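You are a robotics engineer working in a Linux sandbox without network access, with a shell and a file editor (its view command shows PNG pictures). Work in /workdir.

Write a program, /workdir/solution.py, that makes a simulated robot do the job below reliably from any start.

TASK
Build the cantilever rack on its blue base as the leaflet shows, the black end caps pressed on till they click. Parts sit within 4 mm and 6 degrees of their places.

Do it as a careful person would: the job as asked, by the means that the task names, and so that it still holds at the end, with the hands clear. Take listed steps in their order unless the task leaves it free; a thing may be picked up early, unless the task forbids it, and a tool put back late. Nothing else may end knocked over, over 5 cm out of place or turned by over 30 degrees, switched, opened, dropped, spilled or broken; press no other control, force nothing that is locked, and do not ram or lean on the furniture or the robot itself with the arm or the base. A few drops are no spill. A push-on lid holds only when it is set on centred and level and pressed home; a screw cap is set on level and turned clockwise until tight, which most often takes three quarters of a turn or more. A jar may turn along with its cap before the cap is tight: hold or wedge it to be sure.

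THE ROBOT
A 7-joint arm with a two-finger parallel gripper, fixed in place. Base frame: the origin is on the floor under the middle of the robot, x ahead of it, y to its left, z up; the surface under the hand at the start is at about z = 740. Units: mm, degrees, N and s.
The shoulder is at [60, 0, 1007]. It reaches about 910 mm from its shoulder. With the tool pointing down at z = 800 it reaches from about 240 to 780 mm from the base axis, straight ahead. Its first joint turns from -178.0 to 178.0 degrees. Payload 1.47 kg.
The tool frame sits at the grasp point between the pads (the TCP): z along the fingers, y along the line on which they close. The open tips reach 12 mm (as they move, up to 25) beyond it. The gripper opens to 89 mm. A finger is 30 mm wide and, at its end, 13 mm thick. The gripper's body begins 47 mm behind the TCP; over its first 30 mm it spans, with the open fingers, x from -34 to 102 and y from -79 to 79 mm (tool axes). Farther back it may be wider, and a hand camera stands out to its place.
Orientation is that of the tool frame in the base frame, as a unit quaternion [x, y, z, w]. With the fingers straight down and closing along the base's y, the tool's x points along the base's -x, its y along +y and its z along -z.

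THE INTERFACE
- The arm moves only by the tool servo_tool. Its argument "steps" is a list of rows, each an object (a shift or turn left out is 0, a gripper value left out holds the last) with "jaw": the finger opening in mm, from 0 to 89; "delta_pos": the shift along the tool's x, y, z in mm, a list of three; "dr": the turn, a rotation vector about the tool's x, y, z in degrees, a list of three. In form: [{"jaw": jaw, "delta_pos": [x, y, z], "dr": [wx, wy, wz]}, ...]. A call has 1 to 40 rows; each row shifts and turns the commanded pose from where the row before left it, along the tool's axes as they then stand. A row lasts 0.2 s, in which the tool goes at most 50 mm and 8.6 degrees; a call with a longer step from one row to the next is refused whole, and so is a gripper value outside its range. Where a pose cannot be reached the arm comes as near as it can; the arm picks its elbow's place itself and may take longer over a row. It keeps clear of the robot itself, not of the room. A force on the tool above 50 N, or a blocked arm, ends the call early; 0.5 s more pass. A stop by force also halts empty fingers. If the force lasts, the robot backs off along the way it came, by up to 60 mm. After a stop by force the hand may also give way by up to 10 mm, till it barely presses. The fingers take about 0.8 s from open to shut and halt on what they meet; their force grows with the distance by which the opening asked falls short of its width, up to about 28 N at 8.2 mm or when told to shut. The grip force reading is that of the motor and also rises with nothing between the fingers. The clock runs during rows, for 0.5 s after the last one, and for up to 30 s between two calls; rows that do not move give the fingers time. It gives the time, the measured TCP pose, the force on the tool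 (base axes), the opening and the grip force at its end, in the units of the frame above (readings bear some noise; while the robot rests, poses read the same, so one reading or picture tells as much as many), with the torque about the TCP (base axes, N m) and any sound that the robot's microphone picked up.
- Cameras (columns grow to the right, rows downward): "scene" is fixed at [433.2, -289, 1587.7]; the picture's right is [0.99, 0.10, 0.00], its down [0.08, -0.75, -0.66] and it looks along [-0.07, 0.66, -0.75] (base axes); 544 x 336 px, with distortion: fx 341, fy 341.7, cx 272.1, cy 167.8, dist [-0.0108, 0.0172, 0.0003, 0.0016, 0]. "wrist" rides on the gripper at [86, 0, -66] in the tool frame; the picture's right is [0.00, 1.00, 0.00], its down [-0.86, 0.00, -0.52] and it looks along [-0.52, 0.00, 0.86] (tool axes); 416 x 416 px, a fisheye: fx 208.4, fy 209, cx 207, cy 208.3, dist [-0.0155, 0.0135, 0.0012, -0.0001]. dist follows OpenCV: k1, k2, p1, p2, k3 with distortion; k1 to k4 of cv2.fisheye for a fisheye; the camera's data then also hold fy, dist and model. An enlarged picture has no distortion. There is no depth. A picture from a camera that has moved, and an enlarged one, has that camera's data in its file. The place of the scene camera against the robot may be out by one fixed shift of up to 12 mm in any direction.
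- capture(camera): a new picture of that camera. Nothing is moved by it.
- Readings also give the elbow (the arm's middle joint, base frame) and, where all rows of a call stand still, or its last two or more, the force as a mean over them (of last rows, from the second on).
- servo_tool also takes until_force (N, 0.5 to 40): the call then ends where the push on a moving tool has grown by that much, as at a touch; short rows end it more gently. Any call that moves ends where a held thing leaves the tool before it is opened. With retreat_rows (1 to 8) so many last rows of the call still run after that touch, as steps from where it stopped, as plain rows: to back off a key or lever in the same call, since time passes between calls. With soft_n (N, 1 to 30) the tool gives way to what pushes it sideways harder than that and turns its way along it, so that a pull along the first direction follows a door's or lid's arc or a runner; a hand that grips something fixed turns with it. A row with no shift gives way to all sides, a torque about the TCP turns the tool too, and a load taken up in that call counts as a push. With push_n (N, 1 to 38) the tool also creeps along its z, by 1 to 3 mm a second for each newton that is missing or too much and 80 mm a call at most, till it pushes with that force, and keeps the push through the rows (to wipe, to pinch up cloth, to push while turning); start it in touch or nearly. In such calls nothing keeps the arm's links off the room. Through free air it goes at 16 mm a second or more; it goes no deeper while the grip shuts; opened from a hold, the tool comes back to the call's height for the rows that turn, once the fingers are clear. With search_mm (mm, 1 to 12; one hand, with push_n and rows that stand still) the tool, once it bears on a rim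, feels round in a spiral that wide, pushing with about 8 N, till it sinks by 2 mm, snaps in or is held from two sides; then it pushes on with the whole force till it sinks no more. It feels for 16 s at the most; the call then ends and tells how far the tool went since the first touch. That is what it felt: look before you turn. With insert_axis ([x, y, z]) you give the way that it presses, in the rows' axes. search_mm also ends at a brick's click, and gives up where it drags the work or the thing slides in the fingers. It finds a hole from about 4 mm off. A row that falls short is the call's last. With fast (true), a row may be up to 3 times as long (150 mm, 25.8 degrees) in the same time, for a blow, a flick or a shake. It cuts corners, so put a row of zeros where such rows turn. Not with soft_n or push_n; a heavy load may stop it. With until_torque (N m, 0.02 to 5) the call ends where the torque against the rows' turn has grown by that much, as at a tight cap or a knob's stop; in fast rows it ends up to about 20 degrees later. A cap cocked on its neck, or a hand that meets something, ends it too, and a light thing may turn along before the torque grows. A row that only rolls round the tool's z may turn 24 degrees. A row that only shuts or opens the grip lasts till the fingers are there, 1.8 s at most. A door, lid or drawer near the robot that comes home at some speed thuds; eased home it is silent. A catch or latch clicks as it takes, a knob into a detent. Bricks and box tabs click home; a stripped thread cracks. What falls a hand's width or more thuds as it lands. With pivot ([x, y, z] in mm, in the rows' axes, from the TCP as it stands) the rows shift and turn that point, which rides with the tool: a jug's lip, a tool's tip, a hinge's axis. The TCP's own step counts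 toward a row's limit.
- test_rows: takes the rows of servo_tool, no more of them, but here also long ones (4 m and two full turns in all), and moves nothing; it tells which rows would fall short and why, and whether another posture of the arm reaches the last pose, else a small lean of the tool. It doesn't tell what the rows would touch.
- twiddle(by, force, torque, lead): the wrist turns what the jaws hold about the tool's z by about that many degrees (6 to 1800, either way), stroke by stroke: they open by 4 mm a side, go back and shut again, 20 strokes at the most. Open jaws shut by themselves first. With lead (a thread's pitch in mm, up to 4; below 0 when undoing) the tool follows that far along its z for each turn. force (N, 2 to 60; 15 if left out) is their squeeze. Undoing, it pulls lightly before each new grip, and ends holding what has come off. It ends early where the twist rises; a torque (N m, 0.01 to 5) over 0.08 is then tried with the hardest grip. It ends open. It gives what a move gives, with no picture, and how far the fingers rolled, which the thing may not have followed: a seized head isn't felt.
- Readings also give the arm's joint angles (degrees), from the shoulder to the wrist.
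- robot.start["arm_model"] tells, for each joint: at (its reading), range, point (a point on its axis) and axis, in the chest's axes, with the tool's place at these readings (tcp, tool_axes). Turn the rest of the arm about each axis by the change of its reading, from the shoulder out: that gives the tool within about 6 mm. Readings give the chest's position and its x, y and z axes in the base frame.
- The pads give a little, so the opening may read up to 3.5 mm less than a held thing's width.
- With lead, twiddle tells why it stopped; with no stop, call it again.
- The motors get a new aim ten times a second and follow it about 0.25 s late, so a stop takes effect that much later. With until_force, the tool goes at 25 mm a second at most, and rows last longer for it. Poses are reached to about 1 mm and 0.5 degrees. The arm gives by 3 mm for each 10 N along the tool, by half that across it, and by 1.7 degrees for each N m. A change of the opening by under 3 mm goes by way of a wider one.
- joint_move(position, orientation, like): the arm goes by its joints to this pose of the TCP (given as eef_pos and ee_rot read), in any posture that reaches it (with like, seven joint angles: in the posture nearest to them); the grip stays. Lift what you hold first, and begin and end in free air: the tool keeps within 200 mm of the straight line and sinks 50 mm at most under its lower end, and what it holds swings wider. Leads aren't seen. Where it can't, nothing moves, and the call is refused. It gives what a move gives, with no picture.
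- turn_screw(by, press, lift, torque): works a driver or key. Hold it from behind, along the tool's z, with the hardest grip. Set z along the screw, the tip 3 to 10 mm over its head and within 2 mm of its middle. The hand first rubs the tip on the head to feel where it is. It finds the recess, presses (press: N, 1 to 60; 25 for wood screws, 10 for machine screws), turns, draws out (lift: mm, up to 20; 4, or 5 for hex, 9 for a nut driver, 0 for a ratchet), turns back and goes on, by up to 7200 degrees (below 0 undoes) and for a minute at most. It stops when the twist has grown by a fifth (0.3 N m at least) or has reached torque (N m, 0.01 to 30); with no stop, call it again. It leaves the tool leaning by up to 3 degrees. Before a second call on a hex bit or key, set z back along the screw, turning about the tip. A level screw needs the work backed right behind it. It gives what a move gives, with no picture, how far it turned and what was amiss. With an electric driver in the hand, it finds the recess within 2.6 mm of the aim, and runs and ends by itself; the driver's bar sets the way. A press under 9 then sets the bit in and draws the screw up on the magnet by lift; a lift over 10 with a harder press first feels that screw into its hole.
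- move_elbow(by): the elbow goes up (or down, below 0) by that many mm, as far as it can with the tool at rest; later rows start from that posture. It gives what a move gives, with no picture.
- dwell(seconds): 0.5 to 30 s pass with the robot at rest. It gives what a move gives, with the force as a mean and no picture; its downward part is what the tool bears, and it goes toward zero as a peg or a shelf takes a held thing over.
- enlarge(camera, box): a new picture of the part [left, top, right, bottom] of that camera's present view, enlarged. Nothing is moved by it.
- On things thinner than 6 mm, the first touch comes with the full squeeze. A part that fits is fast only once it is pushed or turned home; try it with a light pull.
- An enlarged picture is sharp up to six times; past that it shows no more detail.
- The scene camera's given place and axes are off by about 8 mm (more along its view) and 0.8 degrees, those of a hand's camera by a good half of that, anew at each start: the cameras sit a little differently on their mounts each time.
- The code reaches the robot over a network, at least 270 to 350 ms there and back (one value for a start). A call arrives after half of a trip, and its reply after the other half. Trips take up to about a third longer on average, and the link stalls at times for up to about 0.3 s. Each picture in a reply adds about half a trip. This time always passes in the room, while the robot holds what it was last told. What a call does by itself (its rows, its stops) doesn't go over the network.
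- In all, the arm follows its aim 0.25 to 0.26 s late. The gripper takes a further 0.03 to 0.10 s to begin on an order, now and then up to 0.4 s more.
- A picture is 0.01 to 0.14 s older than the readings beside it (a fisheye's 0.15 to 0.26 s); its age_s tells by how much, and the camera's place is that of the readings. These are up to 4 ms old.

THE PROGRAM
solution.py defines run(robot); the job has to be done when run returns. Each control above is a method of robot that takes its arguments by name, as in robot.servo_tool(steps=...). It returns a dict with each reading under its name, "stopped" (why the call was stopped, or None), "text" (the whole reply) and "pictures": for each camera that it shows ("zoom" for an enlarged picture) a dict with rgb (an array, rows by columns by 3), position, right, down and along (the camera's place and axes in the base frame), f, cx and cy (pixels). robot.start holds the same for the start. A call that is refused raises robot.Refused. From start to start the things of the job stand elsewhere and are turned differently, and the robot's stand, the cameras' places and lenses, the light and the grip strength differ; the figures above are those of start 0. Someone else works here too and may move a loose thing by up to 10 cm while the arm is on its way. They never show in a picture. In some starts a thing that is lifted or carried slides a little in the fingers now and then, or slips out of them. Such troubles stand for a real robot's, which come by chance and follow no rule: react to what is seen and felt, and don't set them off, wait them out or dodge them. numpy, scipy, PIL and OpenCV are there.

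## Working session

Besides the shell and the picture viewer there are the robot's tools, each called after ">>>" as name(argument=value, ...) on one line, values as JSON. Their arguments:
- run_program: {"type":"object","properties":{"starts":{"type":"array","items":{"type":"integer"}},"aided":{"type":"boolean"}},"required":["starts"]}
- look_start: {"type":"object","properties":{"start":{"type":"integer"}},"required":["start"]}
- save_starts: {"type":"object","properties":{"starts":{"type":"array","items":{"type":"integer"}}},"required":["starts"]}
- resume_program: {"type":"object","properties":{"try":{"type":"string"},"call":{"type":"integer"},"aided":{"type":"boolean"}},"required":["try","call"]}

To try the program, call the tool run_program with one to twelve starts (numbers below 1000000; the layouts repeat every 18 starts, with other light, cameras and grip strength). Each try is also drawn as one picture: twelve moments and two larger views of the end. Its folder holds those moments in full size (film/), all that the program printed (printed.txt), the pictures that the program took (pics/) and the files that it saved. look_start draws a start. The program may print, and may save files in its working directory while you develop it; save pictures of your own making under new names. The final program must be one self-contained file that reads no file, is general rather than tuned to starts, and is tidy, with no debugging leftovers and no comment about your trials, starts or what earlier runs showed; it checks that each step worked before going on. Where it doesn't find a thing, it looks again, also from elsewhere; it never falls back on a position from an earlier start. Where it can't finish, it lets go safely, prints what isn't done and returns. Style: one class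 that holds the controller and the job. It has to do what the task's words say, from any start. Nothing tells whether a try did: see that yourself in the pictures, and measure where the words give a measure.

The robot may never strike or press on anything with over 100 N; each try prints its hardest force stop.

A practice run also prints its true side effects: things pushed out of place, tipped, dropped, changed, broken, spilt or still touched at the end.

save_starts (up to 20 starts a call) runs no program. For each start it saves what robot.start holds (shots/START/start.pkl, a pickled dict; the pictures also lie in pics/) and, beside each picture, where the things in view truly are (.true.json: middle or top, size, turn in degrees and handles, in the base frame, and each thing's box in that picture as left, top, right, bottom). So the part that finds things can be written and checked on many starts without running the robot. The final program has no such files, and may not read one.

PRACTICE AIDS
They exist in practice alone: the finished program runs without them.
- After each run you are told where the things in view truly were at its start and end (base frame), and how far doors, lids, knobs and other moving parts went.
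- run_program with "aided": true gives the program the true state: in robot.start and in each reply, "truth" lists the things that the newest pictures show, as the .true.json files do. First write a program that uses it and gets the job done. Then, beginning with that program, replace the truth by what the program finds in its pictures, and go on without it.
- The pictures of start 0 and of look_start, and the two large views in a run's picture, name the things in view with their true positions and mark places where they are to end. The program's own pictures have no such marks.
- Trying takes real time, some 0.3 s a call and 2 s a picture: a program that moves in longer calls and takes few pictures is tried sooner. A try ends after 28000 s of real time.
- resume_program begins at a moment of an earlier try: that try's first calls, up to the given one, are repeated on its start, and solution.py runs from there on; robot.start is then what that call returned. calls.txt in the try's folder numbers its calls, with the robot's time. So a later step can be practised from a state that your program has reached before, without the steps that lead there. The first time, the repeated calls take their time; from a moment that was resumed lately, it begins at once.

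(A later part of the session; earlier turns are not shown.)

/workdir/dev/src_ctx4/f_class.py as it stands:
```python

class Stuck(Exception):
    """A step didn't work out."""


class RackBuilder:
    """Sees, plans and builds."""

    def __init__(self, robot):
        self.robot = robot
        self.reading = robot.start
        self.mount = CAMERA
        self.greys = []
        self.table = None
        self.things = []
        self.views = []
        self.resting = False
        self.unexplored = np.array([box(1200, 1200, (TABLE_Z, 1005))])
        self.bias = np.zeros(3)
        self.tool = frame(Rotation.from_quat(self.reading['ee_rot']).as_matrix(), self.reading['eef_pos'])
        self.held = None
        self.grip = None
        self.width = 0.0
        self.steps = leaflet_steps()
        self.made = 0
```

```bash
cd /workdir/dev; cat src/a_geometry.py src/b_shapes.py src/c_robot.py
```

```text
"""Build the cantilever rack on its base, in the order of the leaflet.

The wrist camera finds every part, holder and obstacle by fitting its known shape to the pictures. Each
part is then gripped in a way that suits its place in the rack (it is set down and gripped anew where it
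lies badly), measured in the fingers, and fed into its place by sight and feel.

Lengths are in mm, angles in degrees and forces in N. A pose is a 4 x 4 matrix; so is a box, which maps the
cube from -1 to 1 to the space that it fills.
"""
from itertools import product
from types import SimpleNamespace

import cv2
import numpy as np
from scipy.cluster.vq import kmeans2
from scipy.linalg import block_diag
from scipy.sparse.csgraph import dijkstra
from scipy.spatial import ConvexHull
from scipy.spatial.transform import Rotation

TABLE_Z = 740.0
SHOULDER = np.array([60.0, 0.0, 1007.0])
UP = np.array([0.0, 0.0, 1.0])
CORNERS = np.array(list(product((-1.0, 1.0), repeat=3)))


# ---------------------------------------------------------------- poses and boxes

def frame(rotation=np.eye(3), position=(0, 0, 0)):
    pose = np.eye(4)
    pose[:3, :3], pose[:3, 3] = rotation, position
    return pose


def shift(x=0.0, y=0.0, z=0.0):
    return frame(position=(x, y, z))


def turn(x=0.0, y=0.0, z=0.0):
    """The pose that turns by this rotation vector."""
    return frame(cv2.Rodrigues(np.radians([x, y, z], dtype=float))[0])


def inverse(pose):
    return np.linalg.inv(pose)


def moved(pose, points):
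    return points @ np.swapaxes(pose[..., :3, :3], -1, -2) + pose[..., None, :3, 3]


def unit(vectors):
    return vectors / (np.linalg.norm(vectors, axis=-1, keepdims=True) + 1e-9)


def difference(a, b):
    """The shift and the rotation vector that take pose a to pose b, in the axes of a."""
    step = inverse(a) @ b
    return np.r_[step[:3, 3], Rotation.from_matrix(step[:3, :3]).as_rotvec(degrees=True)]


def stepped(pose, step):
    return pose @ shift(*step[:3]) @ turn(*step[3:])


def levelled(pose):
    """The same place and heading, flat on the table."""
    return shift(*pose[:2, 3], TABLE_Z) @ turn(z=np.degrees(np.arctan2(pose[1, 0], pose[0, 0])))


def azimuth(point):
    return np.degrees(np.arctan2(point[..., 1] - SHOULDER[1], point[..., 0] - SHOULDER[0]))


def radius(point):
    return np.linalg.norm(point[..., :2] - SHOULDER[:2], axis=-1)


def box(x, y, z):
    """The box that spans these ranges; a single number stands for a range about zero."""
    spans = np.array([(-s, s) if np.isscalar(s) else s for s in (x, y, z)], float)
    return frame(np.diag(np.ptp(spans, axis=1) / 2), spans.mean(1))


def halves(boxes):
    return np.linalg.norm(boxes[..., :3, :3], axis=-2)


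def box_distance(points, boxes):
    """How far each point is from each box (points by boxes); below zero inside."""
    size = halves(boxes)
    axes = boxes[:, :3, :3] / size[:, None]
    local = points @ axes.transpose(1, 0, 2).reshape(3, -1)
    out = np.abs(local.reshape(len(points), -1, 3) - np.einsum('mi,mij->mj', boxes[:, :3, 3], axes)) - size
    return np.linalg.norm(np.maximum(out, 0), axis=2) + np.minimum(out.max(2), 0)


def box_gaps(first, second):
    """The gap between the boxes of each pair, by separating axes; below zero where they overlap."""
    a, b = halves(first), halves(second)
    axes = np.swapaxes(first[:, :3, :3] / a[:, None], 1, 2)
    r = axes @ (second[:, :3, :3] / b[:, None])
    t = np.einsum('nij,nj->ni', axes, second[:, :3, 3] - first[:, :3, 3])
    q = np.abs(r)
    gap = np.maximum((np.abs(t) - a - np.einsum('nij,nj->ni', q, b)).max(1),
                     (np.abs(np.einsum('ni,nij->nj', t, r)) - b - np.einsum('ni,nij->nj', a, q)).max(1))
    after, before = [1, 2, 0], [2, 0, 1]
    across = (np.abs(t[:, before, None] * r[:, after] - t[:, after, None] * r[:, before])
              - a[:, after, None] * q[:, before] - a[:, before, None] * q[:, after]
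              - b[:, None, after] * q[:, :, before] - b[:, None, before] * q[:, :, after])
    length = np.sqrt(np.maximum(1 - r * r, 1e-9))
    return np.maximum(gap, np.where(length > 0.05, across / length, -np.inf).max((1, 2)))


def clearance(bodies, obstacles, enough):
    """The least gap between each body (a row of boxes) and the obstacles, or enough if it is wider."""
    result = np.full(len(bodies), float(enough))
    if len(bodies) == 0 or len(obstacles) == 0:
        return result
    flat = bodies.reshape(-1, 4, 4)
    centres, reach = flat[:, :3, 3], np.linalg.norm(halves(flat), axis=1) + enough
    low, high = (centres - reach[:, None]).min(0), (centres + reach[:, None]).max(0)
    extent = np.abs(obstacles[:, :3, :3]).sum(2)
    obstacles = obstacles[((obstacles[:, :3, 3] + extent > low) & (obstacles[:, :3, 3] - extent < high)).all(1)]
    for start in range(0, len(flat) if len(obstacles) else 0, 4000):
        some = slice(start, start + 4000)
        i, j = np.nonzero(box_distance(centres[some], obstacles) < reach[some, None])
        np.minimum.at(result, (i + start) // bodies.shape[1], box_gaps(flat[i + start], obstacles[j]))
    return result


def ray_hits(origin, targets, boxes):
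    """How far the ray towards each target goes before it enters each box (targets by boxes)."""
    local = inverse(boxes).astype(np.float32)
    start = local[:, :3, :3] @ origin.astype(np.float32) + local[:, :3, 3]
    pace = local[:, :3, :3] @ unit(targets - origin).T.astype(np.float32)
    pace[np.abs(pace) < 1e-9] = 1e-9
    middle, half = -start[..., None] / pace, 1 / np.abs(pace)
    enter, leave = (middle - half).max(1), (middle + half).min(1)
    return np.where((enter < leave) & (enter > 0), enter, np.inf).T


# ---------------------------------------------------------------- the things of the job

GREY, BLUE, GREEN, ORANGE, YELLOW, BLACK, WOOD, OTHER, PRINT, HIDDEN, CLAIMED = range(11)


def piece(colour, x, y, z, bevel=(0, 0), rounding=0.0, circular=False):
    """A convex piece: a box or an upright cylinder, with rounded edges or a bevel below and above."""
    bounds = box(x, y, z)
    size = halves(bounds) - rounding
    angles = np.arange(12) * np.pi / 6
    ring = 1.02 * np.c_[np.cos(angles), np.sin(angles)] if circular else CORNERS[::2, :2]
    levels = {(-size[2], bevel[0]), (bevel[0] - size[2], 0), (size[2] - bevel[1], 0), (size[2], bevel[1])}
    vertices = np.vstack([np.c_[ring * (size[:2] - inset), np.full(len(ring), h)] for h, inset in levels])
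    return SimpleNamespace(colour=colour, box=bounds, rounding=rounding, vertices=vertices + bounds[:3, 3])


def shape(pieces, spacing, count=1):
    """Points along the edges, on the faces and inside of a thing, by which it is matched to pictures."""
    boxes = np.array([p.box for p in pieces])
    edges, faces = [], []
    random = np.random.default_rng(0)
    for number, part in enumerate(pieces):
        hull = ConvexHull(part.vertices)
        for corners, neighbours, plane in zip(hull.points[hull.simplices], hull.neighbors, hull.equations):
            area = np.linalg.norm(np.cross(corners[1] - corners[0], corners[2] - corners[0])) / 2
            mix = random.dirichlet((1, 1, 1), int(np.ceil(area / (1.5 * spacing) ** 2)))
            faces += [np.r_[m @ corners, plane[:3], area / len(mix), number] for m in mix]
            for k, other in enumerate(hull.equations[neighbours]):
                if plane[:3] @ other[:3] < 0.999 and tuple(plane) < tuple(other):
                    a, b = corners[k - 1], corners[k - 2]
                    n = max(1, round(np.linalg.norm(b - a) / spacing))
                    edges += [np.r_[a + (b - a) * (i + 0.5) / n, unit(b - a), plane[:3], other[:3], number]
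                              for i in range(n)]
    edges, faces = np.array(edges), np.array(faces)
    colours = np.array([p.colour for p in pieces])
    volumes = halves(boxes).prod(1) * (colours == colours[0])
    owners = random.choice(len(pieces), 400, p=volumes ** 0.7 / (volumes ** 0.7).sum())
    inside = moved(boxes[owners], random.uniform(-0.7, 0.7, (400, 1, 3)))[:, 0]
    corners = moved(boxes, CORNERS).reshape(-1, 3)
    return SimpleNamespace(
        count=count, boxes=boxes, colours=colours, corners=corners, inside=inside,
        vertices=np.vstack([p.vertices for p in pieces]), rounding=np.array([p.rounding for p in pieces]),
        centre=volumes @ boxes[:, :3, 3] / volumes.sum(), reach=np.linalg.norm(corners, axis=1).max(),
        edge=edges[:, :3], tangent=edges[:, 3:6], sides=edges[:, 6:12].reshape(-1, 2, 3),
        edge_piece=edges[:, 12].astype(int),
        face=faces[:, :3], normal=faces[:, 3:6], area=faces[:, 6], face_piece=faces[:, 7].astype(int))


SPIGOTS = (-90, 90)
FRONT_POCKETS = (-80, -2, 76)
BACK_POCKETS = (-60, 40)
SHAPES = {
    'base': shape([piece(BLUE, (x - 16, x + 16), 80, (0, 22), rounding=1.5) for x in SPIGOTS]
                  + [piece(BLUE, 76, (y - 12.5, y + 12.5), (0, 21.3), rounding=1.5) for y in (-50, 50)]
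                  + [piece(GREY, (x - 10, x + 10), (40, 60), (22, 62), bevel=(0, 2)) for x in SPIGOTS], 7),
    'upright': shape([piece(BLUE, 12.5, 12.5, 120)]
                     + [piece(GREY, 12, (-23, -12.5), (z - 26, z)) for z in FRONT_POCKETS]
                     + [piece(GREY, 12, (12.5, 23), (z - 26, z)) for z in BACK_POCKETS], 5, count=2),
    'tie': shape([piece(GREEN, 100, 7.5, (5.5, 20.5))]
                 + [piece(GREEN, (x - 8, x + 8), (-7.5, -1.5), (-20.5, 5.5), bevel=(1.5, 0)) for x in SPIGOTS],
                 4, count=2),
    'arm': shape([piece(ORANGE, 10, (-49, 49), (3, 23)),
                  piece(ORANGE, 8, (43, 49), (-23, 3), bevel=(1.5, 0))], 3, count=6),
    'pin': shape([piece(YELLOW, 7, 7, (-5, 19), bevel=(0, 1.5), circular=True),
                  piece(YELLOW, 4, 4, (-19, -5), bevel=(1.5, 0), circular=True)], 2.5, count=6),
    'cap': shape([piece(BLACK, 12.5, 12.5, (-2.5, 9.5), bevel=(0, 2)),
                  piece(BLACK, 10, 10, (-9.5, -2.5), bevel=(1, 0))], 2.5, count=2),
    'arm holder': shape([piece(WOOD, 85, 135, (0, 8))]
                        + [piece(WOOD, 85, (y - 4, y + 4), (8, 36.5)) for y in (-77.2, -29.2, 57.8, 105.8)], 9),
    'tie holder': shape([piece(WOOD, 70, 48, (0, 8))]
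                        + [piece(WOOD, (x - 5, x + 5), 48, (8, 27.5)) for x in (-55, 55)], 6),
    'upright holder': shape([piece(WOOD, 85, 45, (0, 18))]
                            + [piece(WOOD, (x - 9, x + 9), 9, (18, 36)) for x in (-42, 42)], 6),
    'pin holder': shape([piece(WOOD, 65, 45, (0, 22))], 6),
    'leaflet': shape([piece(PRINT, 210, (0, 297), (-3, 0))], 12),
}
LEAFLET_LEAN = shift(z=5) @ turn(x=60)
LEAFLET_BACK = inverse(LEAFLET_LEAN) @ np.array([box(210, (30 * k + 10, 190), (0, 52 * k + 10)) for k in range(1, 5)])
PARTS = ('upright', 'tie', 'arm', 'pin', 'cap')


# ---------------------------------------------------------------- the robot

JOINT_POINTS = np.array([[60, 0, 1007], [60, 0, 1007], [60, 0, 1300], [112.5, 0, 1300],
                         [35, 0, 1642.5], [35, 0, 1642.5], [-41, 0, 1739.5]])
TOOL_AT_ZERO = shift(-41, 0, 1889.25) @ turn(z=180)
JOINT_LOW = np.array([-175, -116, -175, -3, -175, -95, -175.0])
JOINT_HIGH = np.array([175, 118, 175, 171, 175, 178, 175.0])
LINKS = ((2, box((5, 170), 75, (1130, 1360))), (3, box((-15, 160), 75, (1250, 1480))),
         (4, box((-15, 85), 80, (1480, 1690))), (5, box((-82, 80), 48, (1595, 1700))))
POLE = box((-121, -69), (149, 201), (TABLE_Z, 1900))
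COLUMN = box((-5, 125), 65, (TABLE_Z, 1070))
TABLE = box(600, 350, (0, 2 * TABLE_Z))
GROUND = box(1500, 1500, (TABLE_Z - 200, TABLE_Z))
CAMERA = shift(86.4, 0, -66.3) @ turn(y=-31.165) @ turn(z=90)
HAND = np.array([box(25, 51, (-75, -47)), box(38, 50, (-190, -75)), box(6, 80, (-90, -45)),
                 box((-54, -30), 17, (-122, -85)), shift(91, 0, -83) @ turn(y=-31) @ box(12.5, 12.5, 12.5),
                 shift(57, 0, -110) @ turn(y=-33) @ box(30, 5, 5)])
WIDE_OPEN = 88.0


def fingertip(gap):
    """How far the fingers reach beyond the tool's origin at this opening."""
    return np.sqrt(55 ** 2 - (gap / 2 - 9) ** 2) - 29.7


def fingers(gap):
    """The boxes of both fingers in the tool's frame, from the tips back."""
    tip = fingertip(gap)
    steps = ((7.5, 10, 0), (12, 25, 10), (17, 42, 25), (31, 72, 42))
    return np.array([box(16, sorted((side * gap / 2, side * (gap / 2 + thick))), (tip - back, tip - front))
                     for thick, back, front in steps for side in (-1, 1)])


def link_poses(joints):
    """For each row of joint angles, how each of the seven links has moved from the zero posture."""
    angles = np.radians(joints)
    steps = np.tile(np.eye(4), (len(joints), 7, 1, 1))
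    for k in range(7):
        i, j = (2, 0) if k % 2 else (0, 1)
        steps[:, k, i, i] = steps[:, k, j, j] = np.cos(angles[:, k])
        steps[:, k, j, i] = np.sin(angles[:, k])
        steps[:, k, i, j] = -steps[:, k, j, i]
        steps[:, k, :3, 3] = JOINT_POINTS[k] - steps[:, k, :3, :3] @ JOINT_POINTS[k]
        if k:
            steps[:, k] = steps[:, k - 1] @ steps[:, k]
    return steps


def tool_poses(joints):
    return link_poses(joints)[:, 6] @ TOOL_AT_ZERO


def link_boxes(joints):
    links = link_poses(joints)
    return np.stack([links[:, k] @ bounds for k, bounds in LINKS], axis=1)


def solve_joints(targets, joints, rounds=14):
    """Joint angles for these tool poses near the given ones, and whether each pose is reached."""
    joints = np.array(joints, float)
    freedom = np.array([1, 1, 0.15, 1, 1, 1, 1])
    for _ in range(rounds):
        links = link_poses(joints)
        tool = links[:, 6] @ TOOL_AT_ZERO
        twist = np.cross(tool[:, :3, :3], targets[:, :3, :3], axis=1).sum(2) / 2
        error = np.c_[targets[:, :3, 3] - tool[:, :3, 3], 200 * twist]
        axes = np.stack([links[:, k, :3, 1 if k % 2 else 2] for k in range(7)], axis=1)
        pivots = np.einsum('nkij,kj->nki', links[:, :, :3, :3], JOINT_POINTS) + links[:, :, :3, 3]
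        jacobian = np.concatenate([np.cross(axes, tool[:, None, :3, 3] - pivots), 200 * axes], axis=2)
        jacobian *= freedom[:, None]
        square = np.swapaxes(jacobian, 1, 2) @ jacobian + 30 * np.eye(6)
        step = np.degrees(jacobian @ np.linalg.solve(square, error[..., None]))[..., 0] * freedom
        joints += step * np.minimum(1, 25 / (np.abs(step).max(1, keepdims=True) + 1e-9))
    error = tool_poses(joints) - targets
    joints[:, ::2] = (joints[:, ::2] + 180) % 360 - 180
    return joints, (np.abs(error[:, :3, 3]).max(1) < 0.5) & (np.abs(error[:, :3, :3]).max((1, 2)) < 0.005)


def first_guess(targets, swing, flip):
    """Rough joint angles for tool poses, with the elbow swung aside and the wrist flipped or not."""
    joints = np.zeros((len(targets), 7))
    wrist = targets[:, :3, 3] - 247 * targets[:, :3, 2]
    offset = -76 * flip * unit(np.cross(targets[:, :3, 2], turn(z=90)[:3, :3].dot((wrist - SHOULDER).T).T))
    for _ in range(3):
        centre = wrist - offset
        span = np.clip(np.linalg.norm(centre - SHOULDER, axis=1), 120, 640)
        joints[:, 3] = 180 - np.degrees(np.arccos((297.7 ** 2 + 351.2 ** 2 - span ** 2) / (2 * 297.7 * 351.2))) + 22.9
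        joints[:, [0, 1, 4, 5, 6]], joints[:, 2] = 0, swing
        reach = moved(link_poses(joints)[:, 3], JOINT_POINTS[4:5])[:, 0] - SHOULDER
        rise = np.clip((centre[:, 2] - SHOULDER[2]) / np.hypot(reach[:, 0], reach[:, 2]), -1, 1)
        joints[:, 1] = np.degrees(np.arccos(rise) - np.arctan2(reach[:, 0], reach[:, 2]))
        joints[:, 0] = azimuth(centre) - azimuth(moved(link_poses(joints)[:, 3], JOINT_POINTS[4:5])[:, 0])
        r = np.swapaxes(link_poses(joints)[:, 3, :3, :3], 1, 2) @ targets[:, :3, :3] @ TOOL_AT_ZERO[:3, :3].T
        joints[:, 4] = np.degrees(np.arctan2(flip * r[:, 1, 2], flip * r[:, 0, 2]))
        joints[:, 5] = flip * np.degrees(np.arccos(np.clip(r[:, 2, 2], -1, 1)))
        joints[:, 6] = np.degrees(np.arctan2(flip * r[:, 2, 1], -flip * r[:, 2, 0]))
        offset = -76 * link_poses(joints)[:, 5, :3, 0]
    return joints


def awkwardness(joints):
    """A cost for postures near the joints' limits or near a straight elbow or wrist; infinite too near."""
    spare = np.minimum(joints - JOINT_LOW, JOINT_HIGH - joints).min(1)
    cost = (np.maximum(30 - spare, 0) / 12) ** 2 + (np.maximum(55 - joints[:, 3], 0) / 15) ** 2
    cost += (np.maximum(22 - np.abs(joints[:, 5]), 0) / 12) ** 2 + (joints[:, 2] / 45) ** 2
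    cost += (np.maximum(-35 - joints[:, 1], 0) / 15) ** 2 + (joints[:, 4] / 150) ** 2 + (joints[:, 5] < 0)
    return np.where((spare > 7) & (joints[:, 3] > 30), cost, np.inf)


def postures(targets):
    """The most comfortable joint angles for each tool pose, and their cost."""
    best, cost = np.zeros((len(targets), 7)), np.full(len(targets), np.inf)
    reachable = np.linalg.norm(targets[:, :3, 3] - 247 * targets[:, :3, 2] - SHOULDER, axis=1) < 725
    for swing, flip in ((0, 1), (0, -1), (30, 1), (-30, 1), (30, -1), (-30, -1), (60, 1), (-60, 1)):
        todo = np.flatnonzero(reachable & (cost > 0.5 + (flip < 0) + abs(swing) / 60))
        if len(todo):
            joints, reached = solve_joints(targets[todo], first_guess(targets[todo], swing, flip), 10)
            price = np.where(reached, awkwardness(joints), np.inf)
            price += np.maximum(45 - clearance(link_boxes(joints), POLE[None], 45), 0) / 5
            better = price < cost[todo]
            best[todo[better]], cost[todo[better]] = joints[better], price[better]
    return best, cost
```

```bash
cd /workdir/dev; cat src/d_vision.py src/e_grasps.py src/f_class.py
```

```text
# ---------------------------------------------------------------- pictures

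def table_colour(rgb, guess, tolerance):
    """The colour of the grey table in this picture: that of the pixels with nearly the tint of the guess."""
    pixels = cv2.blur(rgb, (3, 3))[::3, ::3].reshape(-1, 3)
    light = pixels / guess
    alike = (np.ptp(light, axis=1) < tolerance * light.mean(1)) & (light.mean(1) > 0.6)
    return np.median(pixels[alike], axis=0) if alike.mean() > 0.06 else guess


def colour_labels(rgb, grey):
    """The colour of each pixel. Hues are taken in linear light, where glare doesn't change them."""
    smooth = cv2.GaussianBlur(rgb.astype(np.float32), (0, 0), 0.6)
    light = smooth / grey.astype(np.float32)
    hue = (cv2.cvtColor(light ** 2.2, cv2.COLOR_RGB2HSV)[..., 0] + 20) % 360 - 20
    value, chroma = light.max(2), np.ptp(light, axis=2)
    pure = chroma / (value + 1e-6)
    bluish = cv2.GaussianBlur(light[..., 2] - light[..., 1], (0, 0), 1.2) > 0.025 * value + 0.003
    label = np.full(hue.shape, OTHER, np.uint8)
    label[pure < 0.16] = GREY
    label[((value < 0.45) & (chroma < 0.07)) | ((value < 0.85) & (pure < 0.16) & bluish)] = BLACK
    label[(hue > 222) & (hue < 250) & (pure > 0.24) & (chroma > 0.055)] = BLUE
    label[(hue > 90) & (hue < 150) & (pure > 0.22) & (chroma > 0.04)] = GREEN
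    warm = (hue < 68) & (pure > 0.16) & (chroma > 0.1)
    label[warm] = WOOD
    label[warm & (hue > 45 - 18 * pure) & ((pure > 0.36) | (hue > 56)) & (value > 0.4)] = YELLOW
    label[warm & (pure > 0.3) & (hue < np.where(smooth[..., 0] > 247, 26, 4.5 + 12.5 * value))] = ORANGE
    return label


def project(view, eye, points):
    """The pixels at which a camera with the pose eye shows these points, and their depths."""
    local = (points - eye[:3, 3]) @ eye[:3, :3]
    depth = np.maximum(local[..., 2], 1.0)
    return local[..., :2] / depth[..., None] * view.f + view.centre, depth


def labels_at(label, pixels):
    index = np.rint(pixels).astype(int)
    x, y = index[..., 0], index[..., 1]
    inside = (x >= 0) & (y >= 0) & (x < label.shape[1]) & (y < label.shape[0])
    return np.where(inside, label.ravel()[np.where(inside, y * label.shape[1] + x, 0)], HIDDEN)


def spread_over(view, eye, image, corner, pitch, size):
    """What a picture shows at each point of a grid (x, y, z); zero where the point is out of sight."""
    lens = np.array([[view.f, 0, view.centre[0]], [0, view.f, view.centre[1]], [0, 0, 1]])
    grid = lens @ (inverse(eye) @ frame(np.diag(pitch), corner))[:3]
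    flat = grid[2, 0] * np.arange(size[0])[:, None] + grid[2, 1] * np.arange(size[1])
    layers = np.zeros((size[2], size[0], size[1], *image.shape[2:]), np.float32)
    for k, layer in enumerate(layers):
        plane = np.c_[grid[:, 1], grid[:, 0], grid[:, 3] + k * grid[:, 2]]
        cv2.warpPerspective(image, plane, (size[1], size[0]), layer, cv2.INTER_LINEAR | cv2.WARP_INVERSE_MAP)
        if flat.min() + plane[2, 2] < 20:
            layer[flat + plane[2, 2] < 20] = 0
    return np.moveaxis(layers, 0, 2)


def outline_mask(view, eye, boxes, grow):
    """The pixels that these boxes cover when they are grown by so many mm."""
    mask = np.zeros(view.label.shape, np.uint8)
    pixels, depth = project(view, eye, moved(boxes, CORNERS * (1 + grow / halves(boxes))[:, None]))
    for corners in pixels[depth.min(1) > 5]:
        cv2.fillConvexPoly(mask, cv2.convexHull(np.rint(corners).astype(np.int32)), 1)
    return mask > 0


def votes_for(colour):
    """How strongly a pixel with each label speaks for or against a thing of this colour."""
    votes = np.full(CLAIMED + 1, -0.15)
    votes[[GREY, OTHER, PRINT, WOOD, BLACK, HIDDEN, CLAIMED]] = -1, -0.7, -1, -0.5, -0.4, 0, 0
    votes[colour] = 0.3 if colour == GREY else 1
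    if colour == GREY:
        votes[[BLUE, BLACK, OTHER, WOOD]] = -1, 0, 0, -0.2
    return votes


VOTES = np.array([votes_for(colour) for colour in range(PRINT + 1)])
TABLE_VOTES = np.array([1, 0.5, 1, 1, 0, -1, 0, -1.5, 0, 0, 0])
TAPS = np.arange(-10, 11)
LAGS = TAPS[:, None] - TAPS[4:-4]
SLOPE = (LAGS * np.exp(-LAGS ** 2 / 4.5) / 4.3).astype(np.float32)
STEP = (-np.sign(LAGS) * (np.abs(LAGS) <= 4) / 4).astype(np.float32)


def find_edges(view, pixels, pace, colour, sense):
    """Search across edges, six paces either way, for where a colour ends (sense 1), begins (-1) or is shaded (0).

    Gives how many paces off each edge lies, whether there is one, and whether another part covers the spot.
    """
    grid = (pixels[:, None] + pace[:, None] * TAPS[:, None]).astype(np.float32)
    tone = np.swapaxes(cv2.remap(view.tone, grid, None, cv2.INTER_LINEAR), 1, 2)
    slope = tone @ SLOPE
    slope = np.linalg.norm(slope - 0.6 * slope.mean(1, keepdims=True), axis=1)
    labels = cv2.remap(view.label, grid, None, cv2.INTER_NEAREST)
    within = labels == colour[:, None]
    covered = ((labels >= BLUE) & (labels <= YELLOW) & ~within)[:, 5:11].mean(1) > 0.6
    change = np.where(sense[:, None] == 0, 1, np.clip(within @ STEP * sense[:, None], 0, 1))
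    rows = np.arange(len(pixels))
    best = (slope * (0.05 + change) * np.exp(-(TAPS[4:-4] / 9) ** 2)).argmax(1).clip(1, 11)
    for _ in range(2):
        best = (best + slope[rows[:, None], best[:, None] + (-1, 0, 1)].argmax(1) - 1).clip(1, 11)
    a, b, c = (slope[rows, best + k] for k in (-1, 0, 1))
    found = (b >= np.maximum(a, c)) & (change[rows, best] > 0.2) & ((sense != 0) | (b > 0.025 * tone.mean((1, 2))))
    return best - 6 + np.clip((a - c) / np.minimum(2 * (a - 2 * b + c), -1e-9), -1, 1), found, covered


def match_edges(form, eye, view, reach, others):
    """Look for the outline of a shape within reach of where it should be.

    The camera's pose eye and the other things (boxes, colours) are given in the shape's frame. For each
    visible point of the outline this gives its place, its outward direction, how far out the picture shows
    it, whether it does, the size of a pixel there, and a weight that is lower where no colour changes.
    """
    origin = eye[:3, 3]
    facing = np.einsum('nkj,nj->nk', form.sides, origin - form.edge)
    on = np.flatnonzero(facing[:, 0] * facing[:, 1] < 0)
    out = unit(np.cross(form.tangent[on], form.edge[on] - origin))
    out *= np.sign(np.einsum('nj,nkj->n', out, form.sides[on]))[:, None]
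    owner = form.edge_piece[on]
    points = form.edge[on] + out * form.rounding[owner, None]
    pixels, depth = project(view, eye, points)
    keep = (depth > 20) & (pixels > 6).all(1) & (pixels < np.array(view.label.shape[::-1]) - 7).all(1)
    points, out, owner, pixels = points[keep], out[keep], owner[keep], pixels[keep]
    if len(points) == 0:
        return points, out, np.zeros(0), np.zeros(0, bool), np.zeros(0), np.zeros(0)
    across = project(view, eye, points + out)[0] - pixels
    grain = 1 / np.linalg.norm(across, axis=1)
    boxes, colours = np.concatenate([form.boxes, others[0]]), np.concatenate([form.colours, others[1]])
    aside = out * np.maximum(0.8, 1.3 * grain)[:, None]
    hits = ray_hits(origin, np.vstack([points - aside, points + aside]), boxes).reshape(2, len(points), -1)
    hits[:, np.arange(len(points)), owner] = np.inf
    nearest = hits.min(2) - np.linalg.norm(points - origin, axis=1)
    own, beyond = colours[owner], np.where(np.isfinite(nearest[1]), colours[hits[1].argmin(1)], GREY)
    sense = np.where(own == GREY, -1 * (beyond == BLUE), beyond != own)
    keep = (nearest[0] > -2.5) & (nearest[1] > np.where(sense == 0, 4, -6)) & ((sense != 0) | (reach <= 4))
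    if not keep.any():
        return points[keep], out[keep], np.zeros(0), np.zeros(0, bool), np.zeros(0), np.zeros(0)
    pace = np.maximum(reach / 6, grain[keep] / 2)
    offset, found, covered = find_edges(view, pixels[keep], across[keep] * pace[:, None],
                                        np.where(own == GREY, beyond, own)[keep], sense[keep])
    weight = np.where(sense[keep] == 0, 0.4, 1) * np.where(covered, 0.1, 1)
    return points[keep], out[keep], offset * pace, found, grain[keep], weight


def match_faces(form, eye, view, label, others):
    """The visible area of a shape, the part of it that has the right colour, and the sum of its votes."""
    origin = eye[:3, 3]
    area = form.area * np.einsum('nj,nj->n', form.normal, unit(origin - form.face))
    seen = labels_at(label, project(view, eye, form.face)[0])
    on = np.flatnonzero((area > 0) & (seen != HIDDEN))
    if len(on) == 0:
        return np.zeros(3)
    hits = ray_hits(origin, form.face[on], np.concatenate([form.boxes, others[0]]))
    hits[np.arange(len(on)), form.face_piece[on]] = np.inf
    on = on[hits.min(1) > np.linalg.norm(form.face[on] - origin, axis=1) - 1.5]
    colour = form.colours[form.face_piece[on]]
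    painted = colour != GREY
    return np.array([painted, painted & (seen[on] == colour), VOTES[colour, seen[on]]]) @ area[on]


def edge_rows(points, out):
    """How far each outline point moves outward for a step (shift, rotation vector) of its frame."""
    return np.c_[out, np.radians(np.cross(points, out))]


def firmness(spreads, about=np.eye(4)):
    """Rows that hold a pose to where it is, within these spreads of shift and turn in the frame about."""
    axes = about[:3, :3].T
    rows = np.r_[edge_rows(np.tile(about[:3, 3], (3, 1)), axes), np.c_[np.zeros((3, 3)), axes]]
    return rows / np.array(spreads, float)[:, None]


def robust_step(rows, offsets, weights, scales, holds, drift):
    """The step that best explains the offsets, paying little heed to those far beyond their scales.

    Outlines may show a little too wide or too narrow all round, so that is solved for as well.
    """
    rows, holds, drift = np.c_[rows, np.ones(len(rows))], block_diag(holds, 1 / 0.3), np.r_[drift, 0]
    step = np.zeros(rows.shape[1])
    for widen in (2.0, 1.4, 1.0, 1.0):
        trust = weights / (1 + ((offsets - rows @ step) / (widen * scales)) ** 2)
        step = np.linalg.solve(rows.T @ (rows * trust[:, None]) + holds.T @ holds,
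                               rows.T @ (offsets * trust) - holds.T @ holds @ drift)
    LASTD[0] = step[-1]
    return step[:-1]


# The frame of each part's main piece with z along its axis, the leans of that axis that are searched, and
# the turns that leave the main piece in the same space.
ROLLS = [turn(x=flip) @ turn(z=roll) for flip in (0, 180) for roll in (0, 90, 180, 270)]
SPINES = {'upright': (np.eye(4), (0, 80, 85, 90), ROLLS),
          'tie': (shift(z=13) @ turn(y=90), (0, 70, 78, 84, 90), ROLLS),
          'arm': (shift(z=13) @ turn(x=90), (0, 45, 60, 74, 82, 90), ROLLS),
          'pin': (shift(z=7), (0, 90), ROLLS[::4]),
          'cap': (shift(z=1), (0, 90), ROLLS[::4] + [roll @ turn(x=90) for roll in ROLLS[:4]])}
CELL = 6.0
DEBUG = lambda *a: None
LOG = print
TRUTH = SHOW = lambda *a: ""
LASTD = [0]
FLAT = firmness((30, 30, 0.3, 0.1, 0.1, 15))


def leeway(kind, pose):
    """How firmly a first guess at a pose is held. A cap's outline tells too little of how it leans."""
    if kind not in PARTS:
        return FLAT
    lean = {'cap': 0.2, 'pin': 4}.get(kind, 15)
    return firmness((10, 10, 10, lean, lean, 15), frame(pose[:3, :3].T))



# ---------------------------------------------------------------- grasps, resting poses and places

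PAD = np.array([(x, 0, z) for x in np.arange(-14, 15, 2.0) for z in np.arange(-12, 25, 2.0)])
PLAY = 9.0
SLIP_TURNS = (-80, -55, -35, -20, -10, -4, 0, 4, 10, 20, 35, 55, 80)


def grasp_table(kind, weight, *ways):
    """Grasps of a part: the tool's pose in the part's frame, the width, the middle of the touch, and a cost.

    Each way gives the box that is gripped, a frame in it with the fingers closing along y, the stops along z
    at which the pads may end, and an extra cost. Across, the pads end at the box's middle, at its far side
    or past it.
    """
    form, rows = SHAPES[kind], []
    for piece, spine, stops, extra in ways:
        half, thick, _ = np.abs((inverse(spine) @ piece)[:3, :3]).sum(1)
        tip, poses = fingertip(2 * thick), []
        for angle, stop, side in product(range(0, 360, 15), stops, (0, 180)):
            aside, along = np.round([np.sin(np.radians(angle)), np.cos(np.radians(angle))], 6)
            ends = np.array([0.5, half - 3]) - tip * abs(aside) - 16 * abs(along)
            z = stop - np.sign(along) * (tip * abs(along) + 16 * abs(aside))
            poses += [spine @ shift(x, 0, z) @ turn(y=angle) @ turn(z=side)
                      for x in np.unique(np.r_[np.sign(aside) * ends, -8 * aside])]
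        poses = np.array(poses)
        pads = moved(poses, PAD)
        touch = (np.abs(moved(inverse(piece), pads)) < 1).all(2)
        area = 4 * touch.sum(1) + 1e-6
        middle = 4 * np.einsum('np,npj->nj', touch, pads) / area[:, None]
        spread = 4 * (np.linalg.norm(pads - middle[:, None], axis=2) * touch).sum(1) / area + 1e-6
        cost = extra + 250 / area + 0.1 * weight * np.linalg.norm(middle - form.centre, axis=1) / spread
        free = clearance(poses[:, None] @ fingers(2 * thick + 2), form.boxes, 1) > 0.5
        free &= (clearance(poses[:, None] @ HAND, form.boxes, 6) > 5) & (area > 110)
        rows.append((poses[free], np.full(free.sum(), 2 * thick), middle[free], cost[free]))
    return [np.concatenate(column) for column in zip(*rows)]


def across(kind, stops, rolls=(0, 90)):
    return [(SHAPES[kind].boxes[0], SPINES[kind][0] @ turn(z=roll), stops, 0) for roll in rolls]


GRASPS = {'upright': grasp_table('upright', 4.3, *across('upright', (-95, -35, -10, 15, 35, 62, 82, 100))),
          'tie': grasp_table('tie', 1.4, *across('tie', 17.9 * np.arange(-4, 5))),
          'arm': grasp_table('arm', 1.2, *across('arm', range(-36, 37, 12)),
                             (SHAPES['arm'].boxes[1], shift(0, 46, -10), (-12, -6, 4, 10), 3),
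                             (box(10, (39, 49), 23), shift(y=44) @ turn(x=90), (-12, -8, 0), 5)),
          'pin': grasp_table('pin', 0.3, *across('pin', (-15, -9.5, -4, 0, 9.5), (0,))),
          'cap': grasp_table('cap', 0.3, *across('cap', (-7.5, -1.7, 2.5, 6.7), (0,)))}
SYMMETRIES = {'pin': [turn(z=angle) for angle in range(0, 180, 15)], 'cap': [turn(), turn(z=90)]}

# The ways in which each part can be set down, with a cost for those in which it stands less safely.
RESTS = {'upright': ((turn(), 0), (turn(y=90), 0), (turn(y=-90), 0)),
         'tie': ((turn(x=90), 0), (turn(x=-90), 0), (turn(y=90), 2), (turn(y=-90), 2)),
         'arm': ((turn(x=15.6), 0), (turn(x=-90), 0), (turn(y=90), 0), (turn(y=-90), 0)),
         'pin': ((turn(), 1), (turn(y=90), 1)),
         'cap': ((turn(), 0), (turn(y=90), 1))}

# How deep each part goes into its place, and from where it comes to the mouth of that place.
DEPTHS = {'upright': 40, 'tie': 26, 'arm': 26, 'pin': 14, 'cap': 7}
TIPS = {'upright': (0, 0, -120), 'tie': (0, -4.5, -20.5), 'arm': (0, 46, -23), 'pin': (0, 0, -19), 'cap': (0, 0, -9.5)}
LEADS = {'upright': (0, 0, 30), 'tie': (0, 45, 15), 'arm': (0, -40, 0), 'pin': (0, 0, 25), 'cap': (0, 0, 25)}


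class Record(SimpleNamespace):
    """Named values that are equal only to themselves."""
    __eq__, __ne__, __hash__ = object.__eq__, object.__ne__, object.__hash__


def Slot(kind, *seats):
    return Record(kind=kind, seats=seats, part=None, misses=0)


def leaflet_steps():
    """The places in the rack, step by step. Each is given by its poses in the frames of what bears it."""
    base = Slot('base')
    posts = [Slot('upright', (base, shift(x, 50, 142))) for x in SPIGOTS]
    steps = [[base], posts]
    steps += [[Slot('tie', *[(post, shift(-x, 20.5, z - 5.5)) for post, x in zip(posts, SPIGOTS)])] for z in BACK_POCKETS]
    for z in FRONT_POCKETS:
        arms = [Slot('arm', (post, shift(0, -62, z - 3))) for post in posts]
        steps += [arms, [Slot('pin', (arm, shift(0, -39, 28))) for arm in arms]]
    return steps + [[Slot('cap', (post, shift(z=122.5))) for post in posts]]


def seat_of(slot):
    """The pose that a part has in this place."""
    poses = [(bearer.part.pose if bearer.part else seat_of(bearer)) @ seat for bearer, seat in slot.seats]
    if len(poses) == 1:
        return poses[0]
    mouths = [moved(pose, np.array([[x, -4.5, 0]]))[0] for pose, x in zip(poses, SPIGOTS)]
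    along = unit(mouths[1] - mouths[0])
    back = unit(np.cross(poses[0][:3, 2] + poses[1][:3, 2], along))
    return frame(np.array([along, back, np.cross(along, back)]).T, np.mean(mouths, axis=0)) @ shift(y=4.5)


def rack_play(kind):
    """How firmly a part of the rack is held to its known pose: it can rock a little about its foot."""
    if kind == 'base':
        return firmness((2, 2, 0.2, 0.05, 0.05, 1))
    return firmness((0.4, 0.4, 0.4, 0.4, 0.4, 0.4), shift(*TIPS[kind]))


def way_in(kind, seat):
    """The shifts from its seat by which a part stands in the free air, at the mouth of its place, and home."""
    mouth = np.array([0, 0, DEPTHS[kind] + 3.0])
    return np.array([mouth + LEADS[kind], mouth, 0 * mouth]) @ seat[:3, :3].T


def displaced(poses, shifts):
    """Each pose shifted by each of its shifts (poses by shifts)."""
    result = np.repeat(poses[:, None], shifts.shape[1], axis=1)
    result[..., :3, 3] += shifts
    return result


WAY_DOWN = np.array([60 * UP, 30 * UP, 0 * UP])


def standoff(tools):
    """Where the open hand stands before it goes in to a grasp, and after it has let go."""
    return shift(z=15) @ tools @ shift(z=-60)


class Stuck(Exception):
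    """A move didn't work out; the job goes on from what is known then."""


class RackBuilder:
    """Sees, plans and builds."""

    def __init__(self, robot):
        self.robot = robot
        self.reading = robot.start
        self.tool = frame(Rotation.from_quat(self.reading['ee_rot']).as_matrix(), self.reading['eef_pos'])
        self.bias = np.zeros(3)     # of the tool's readings against those of its camera
        self.resting = False
        self.mount = CAMERA
        self.greys = []
        self.table = None
        self.things = []
        self.doubts = []            # spots at which things may not be as they are known
        self.reserved = np.array([box(1200, 1200, (TABLE_Z, 1005))])
        self.held = None
        self.grip = None            # the held part's pose in the tool's frame
        self.firm_grip = None       # that pose as it was when the part was taken or last slid
        self.width = 0.0
        self.errands = []           # parts to be set aside
        self.rejected = []
        self.steps = leaflet_steps()
        self.random = np.random.default_rng(0)
```

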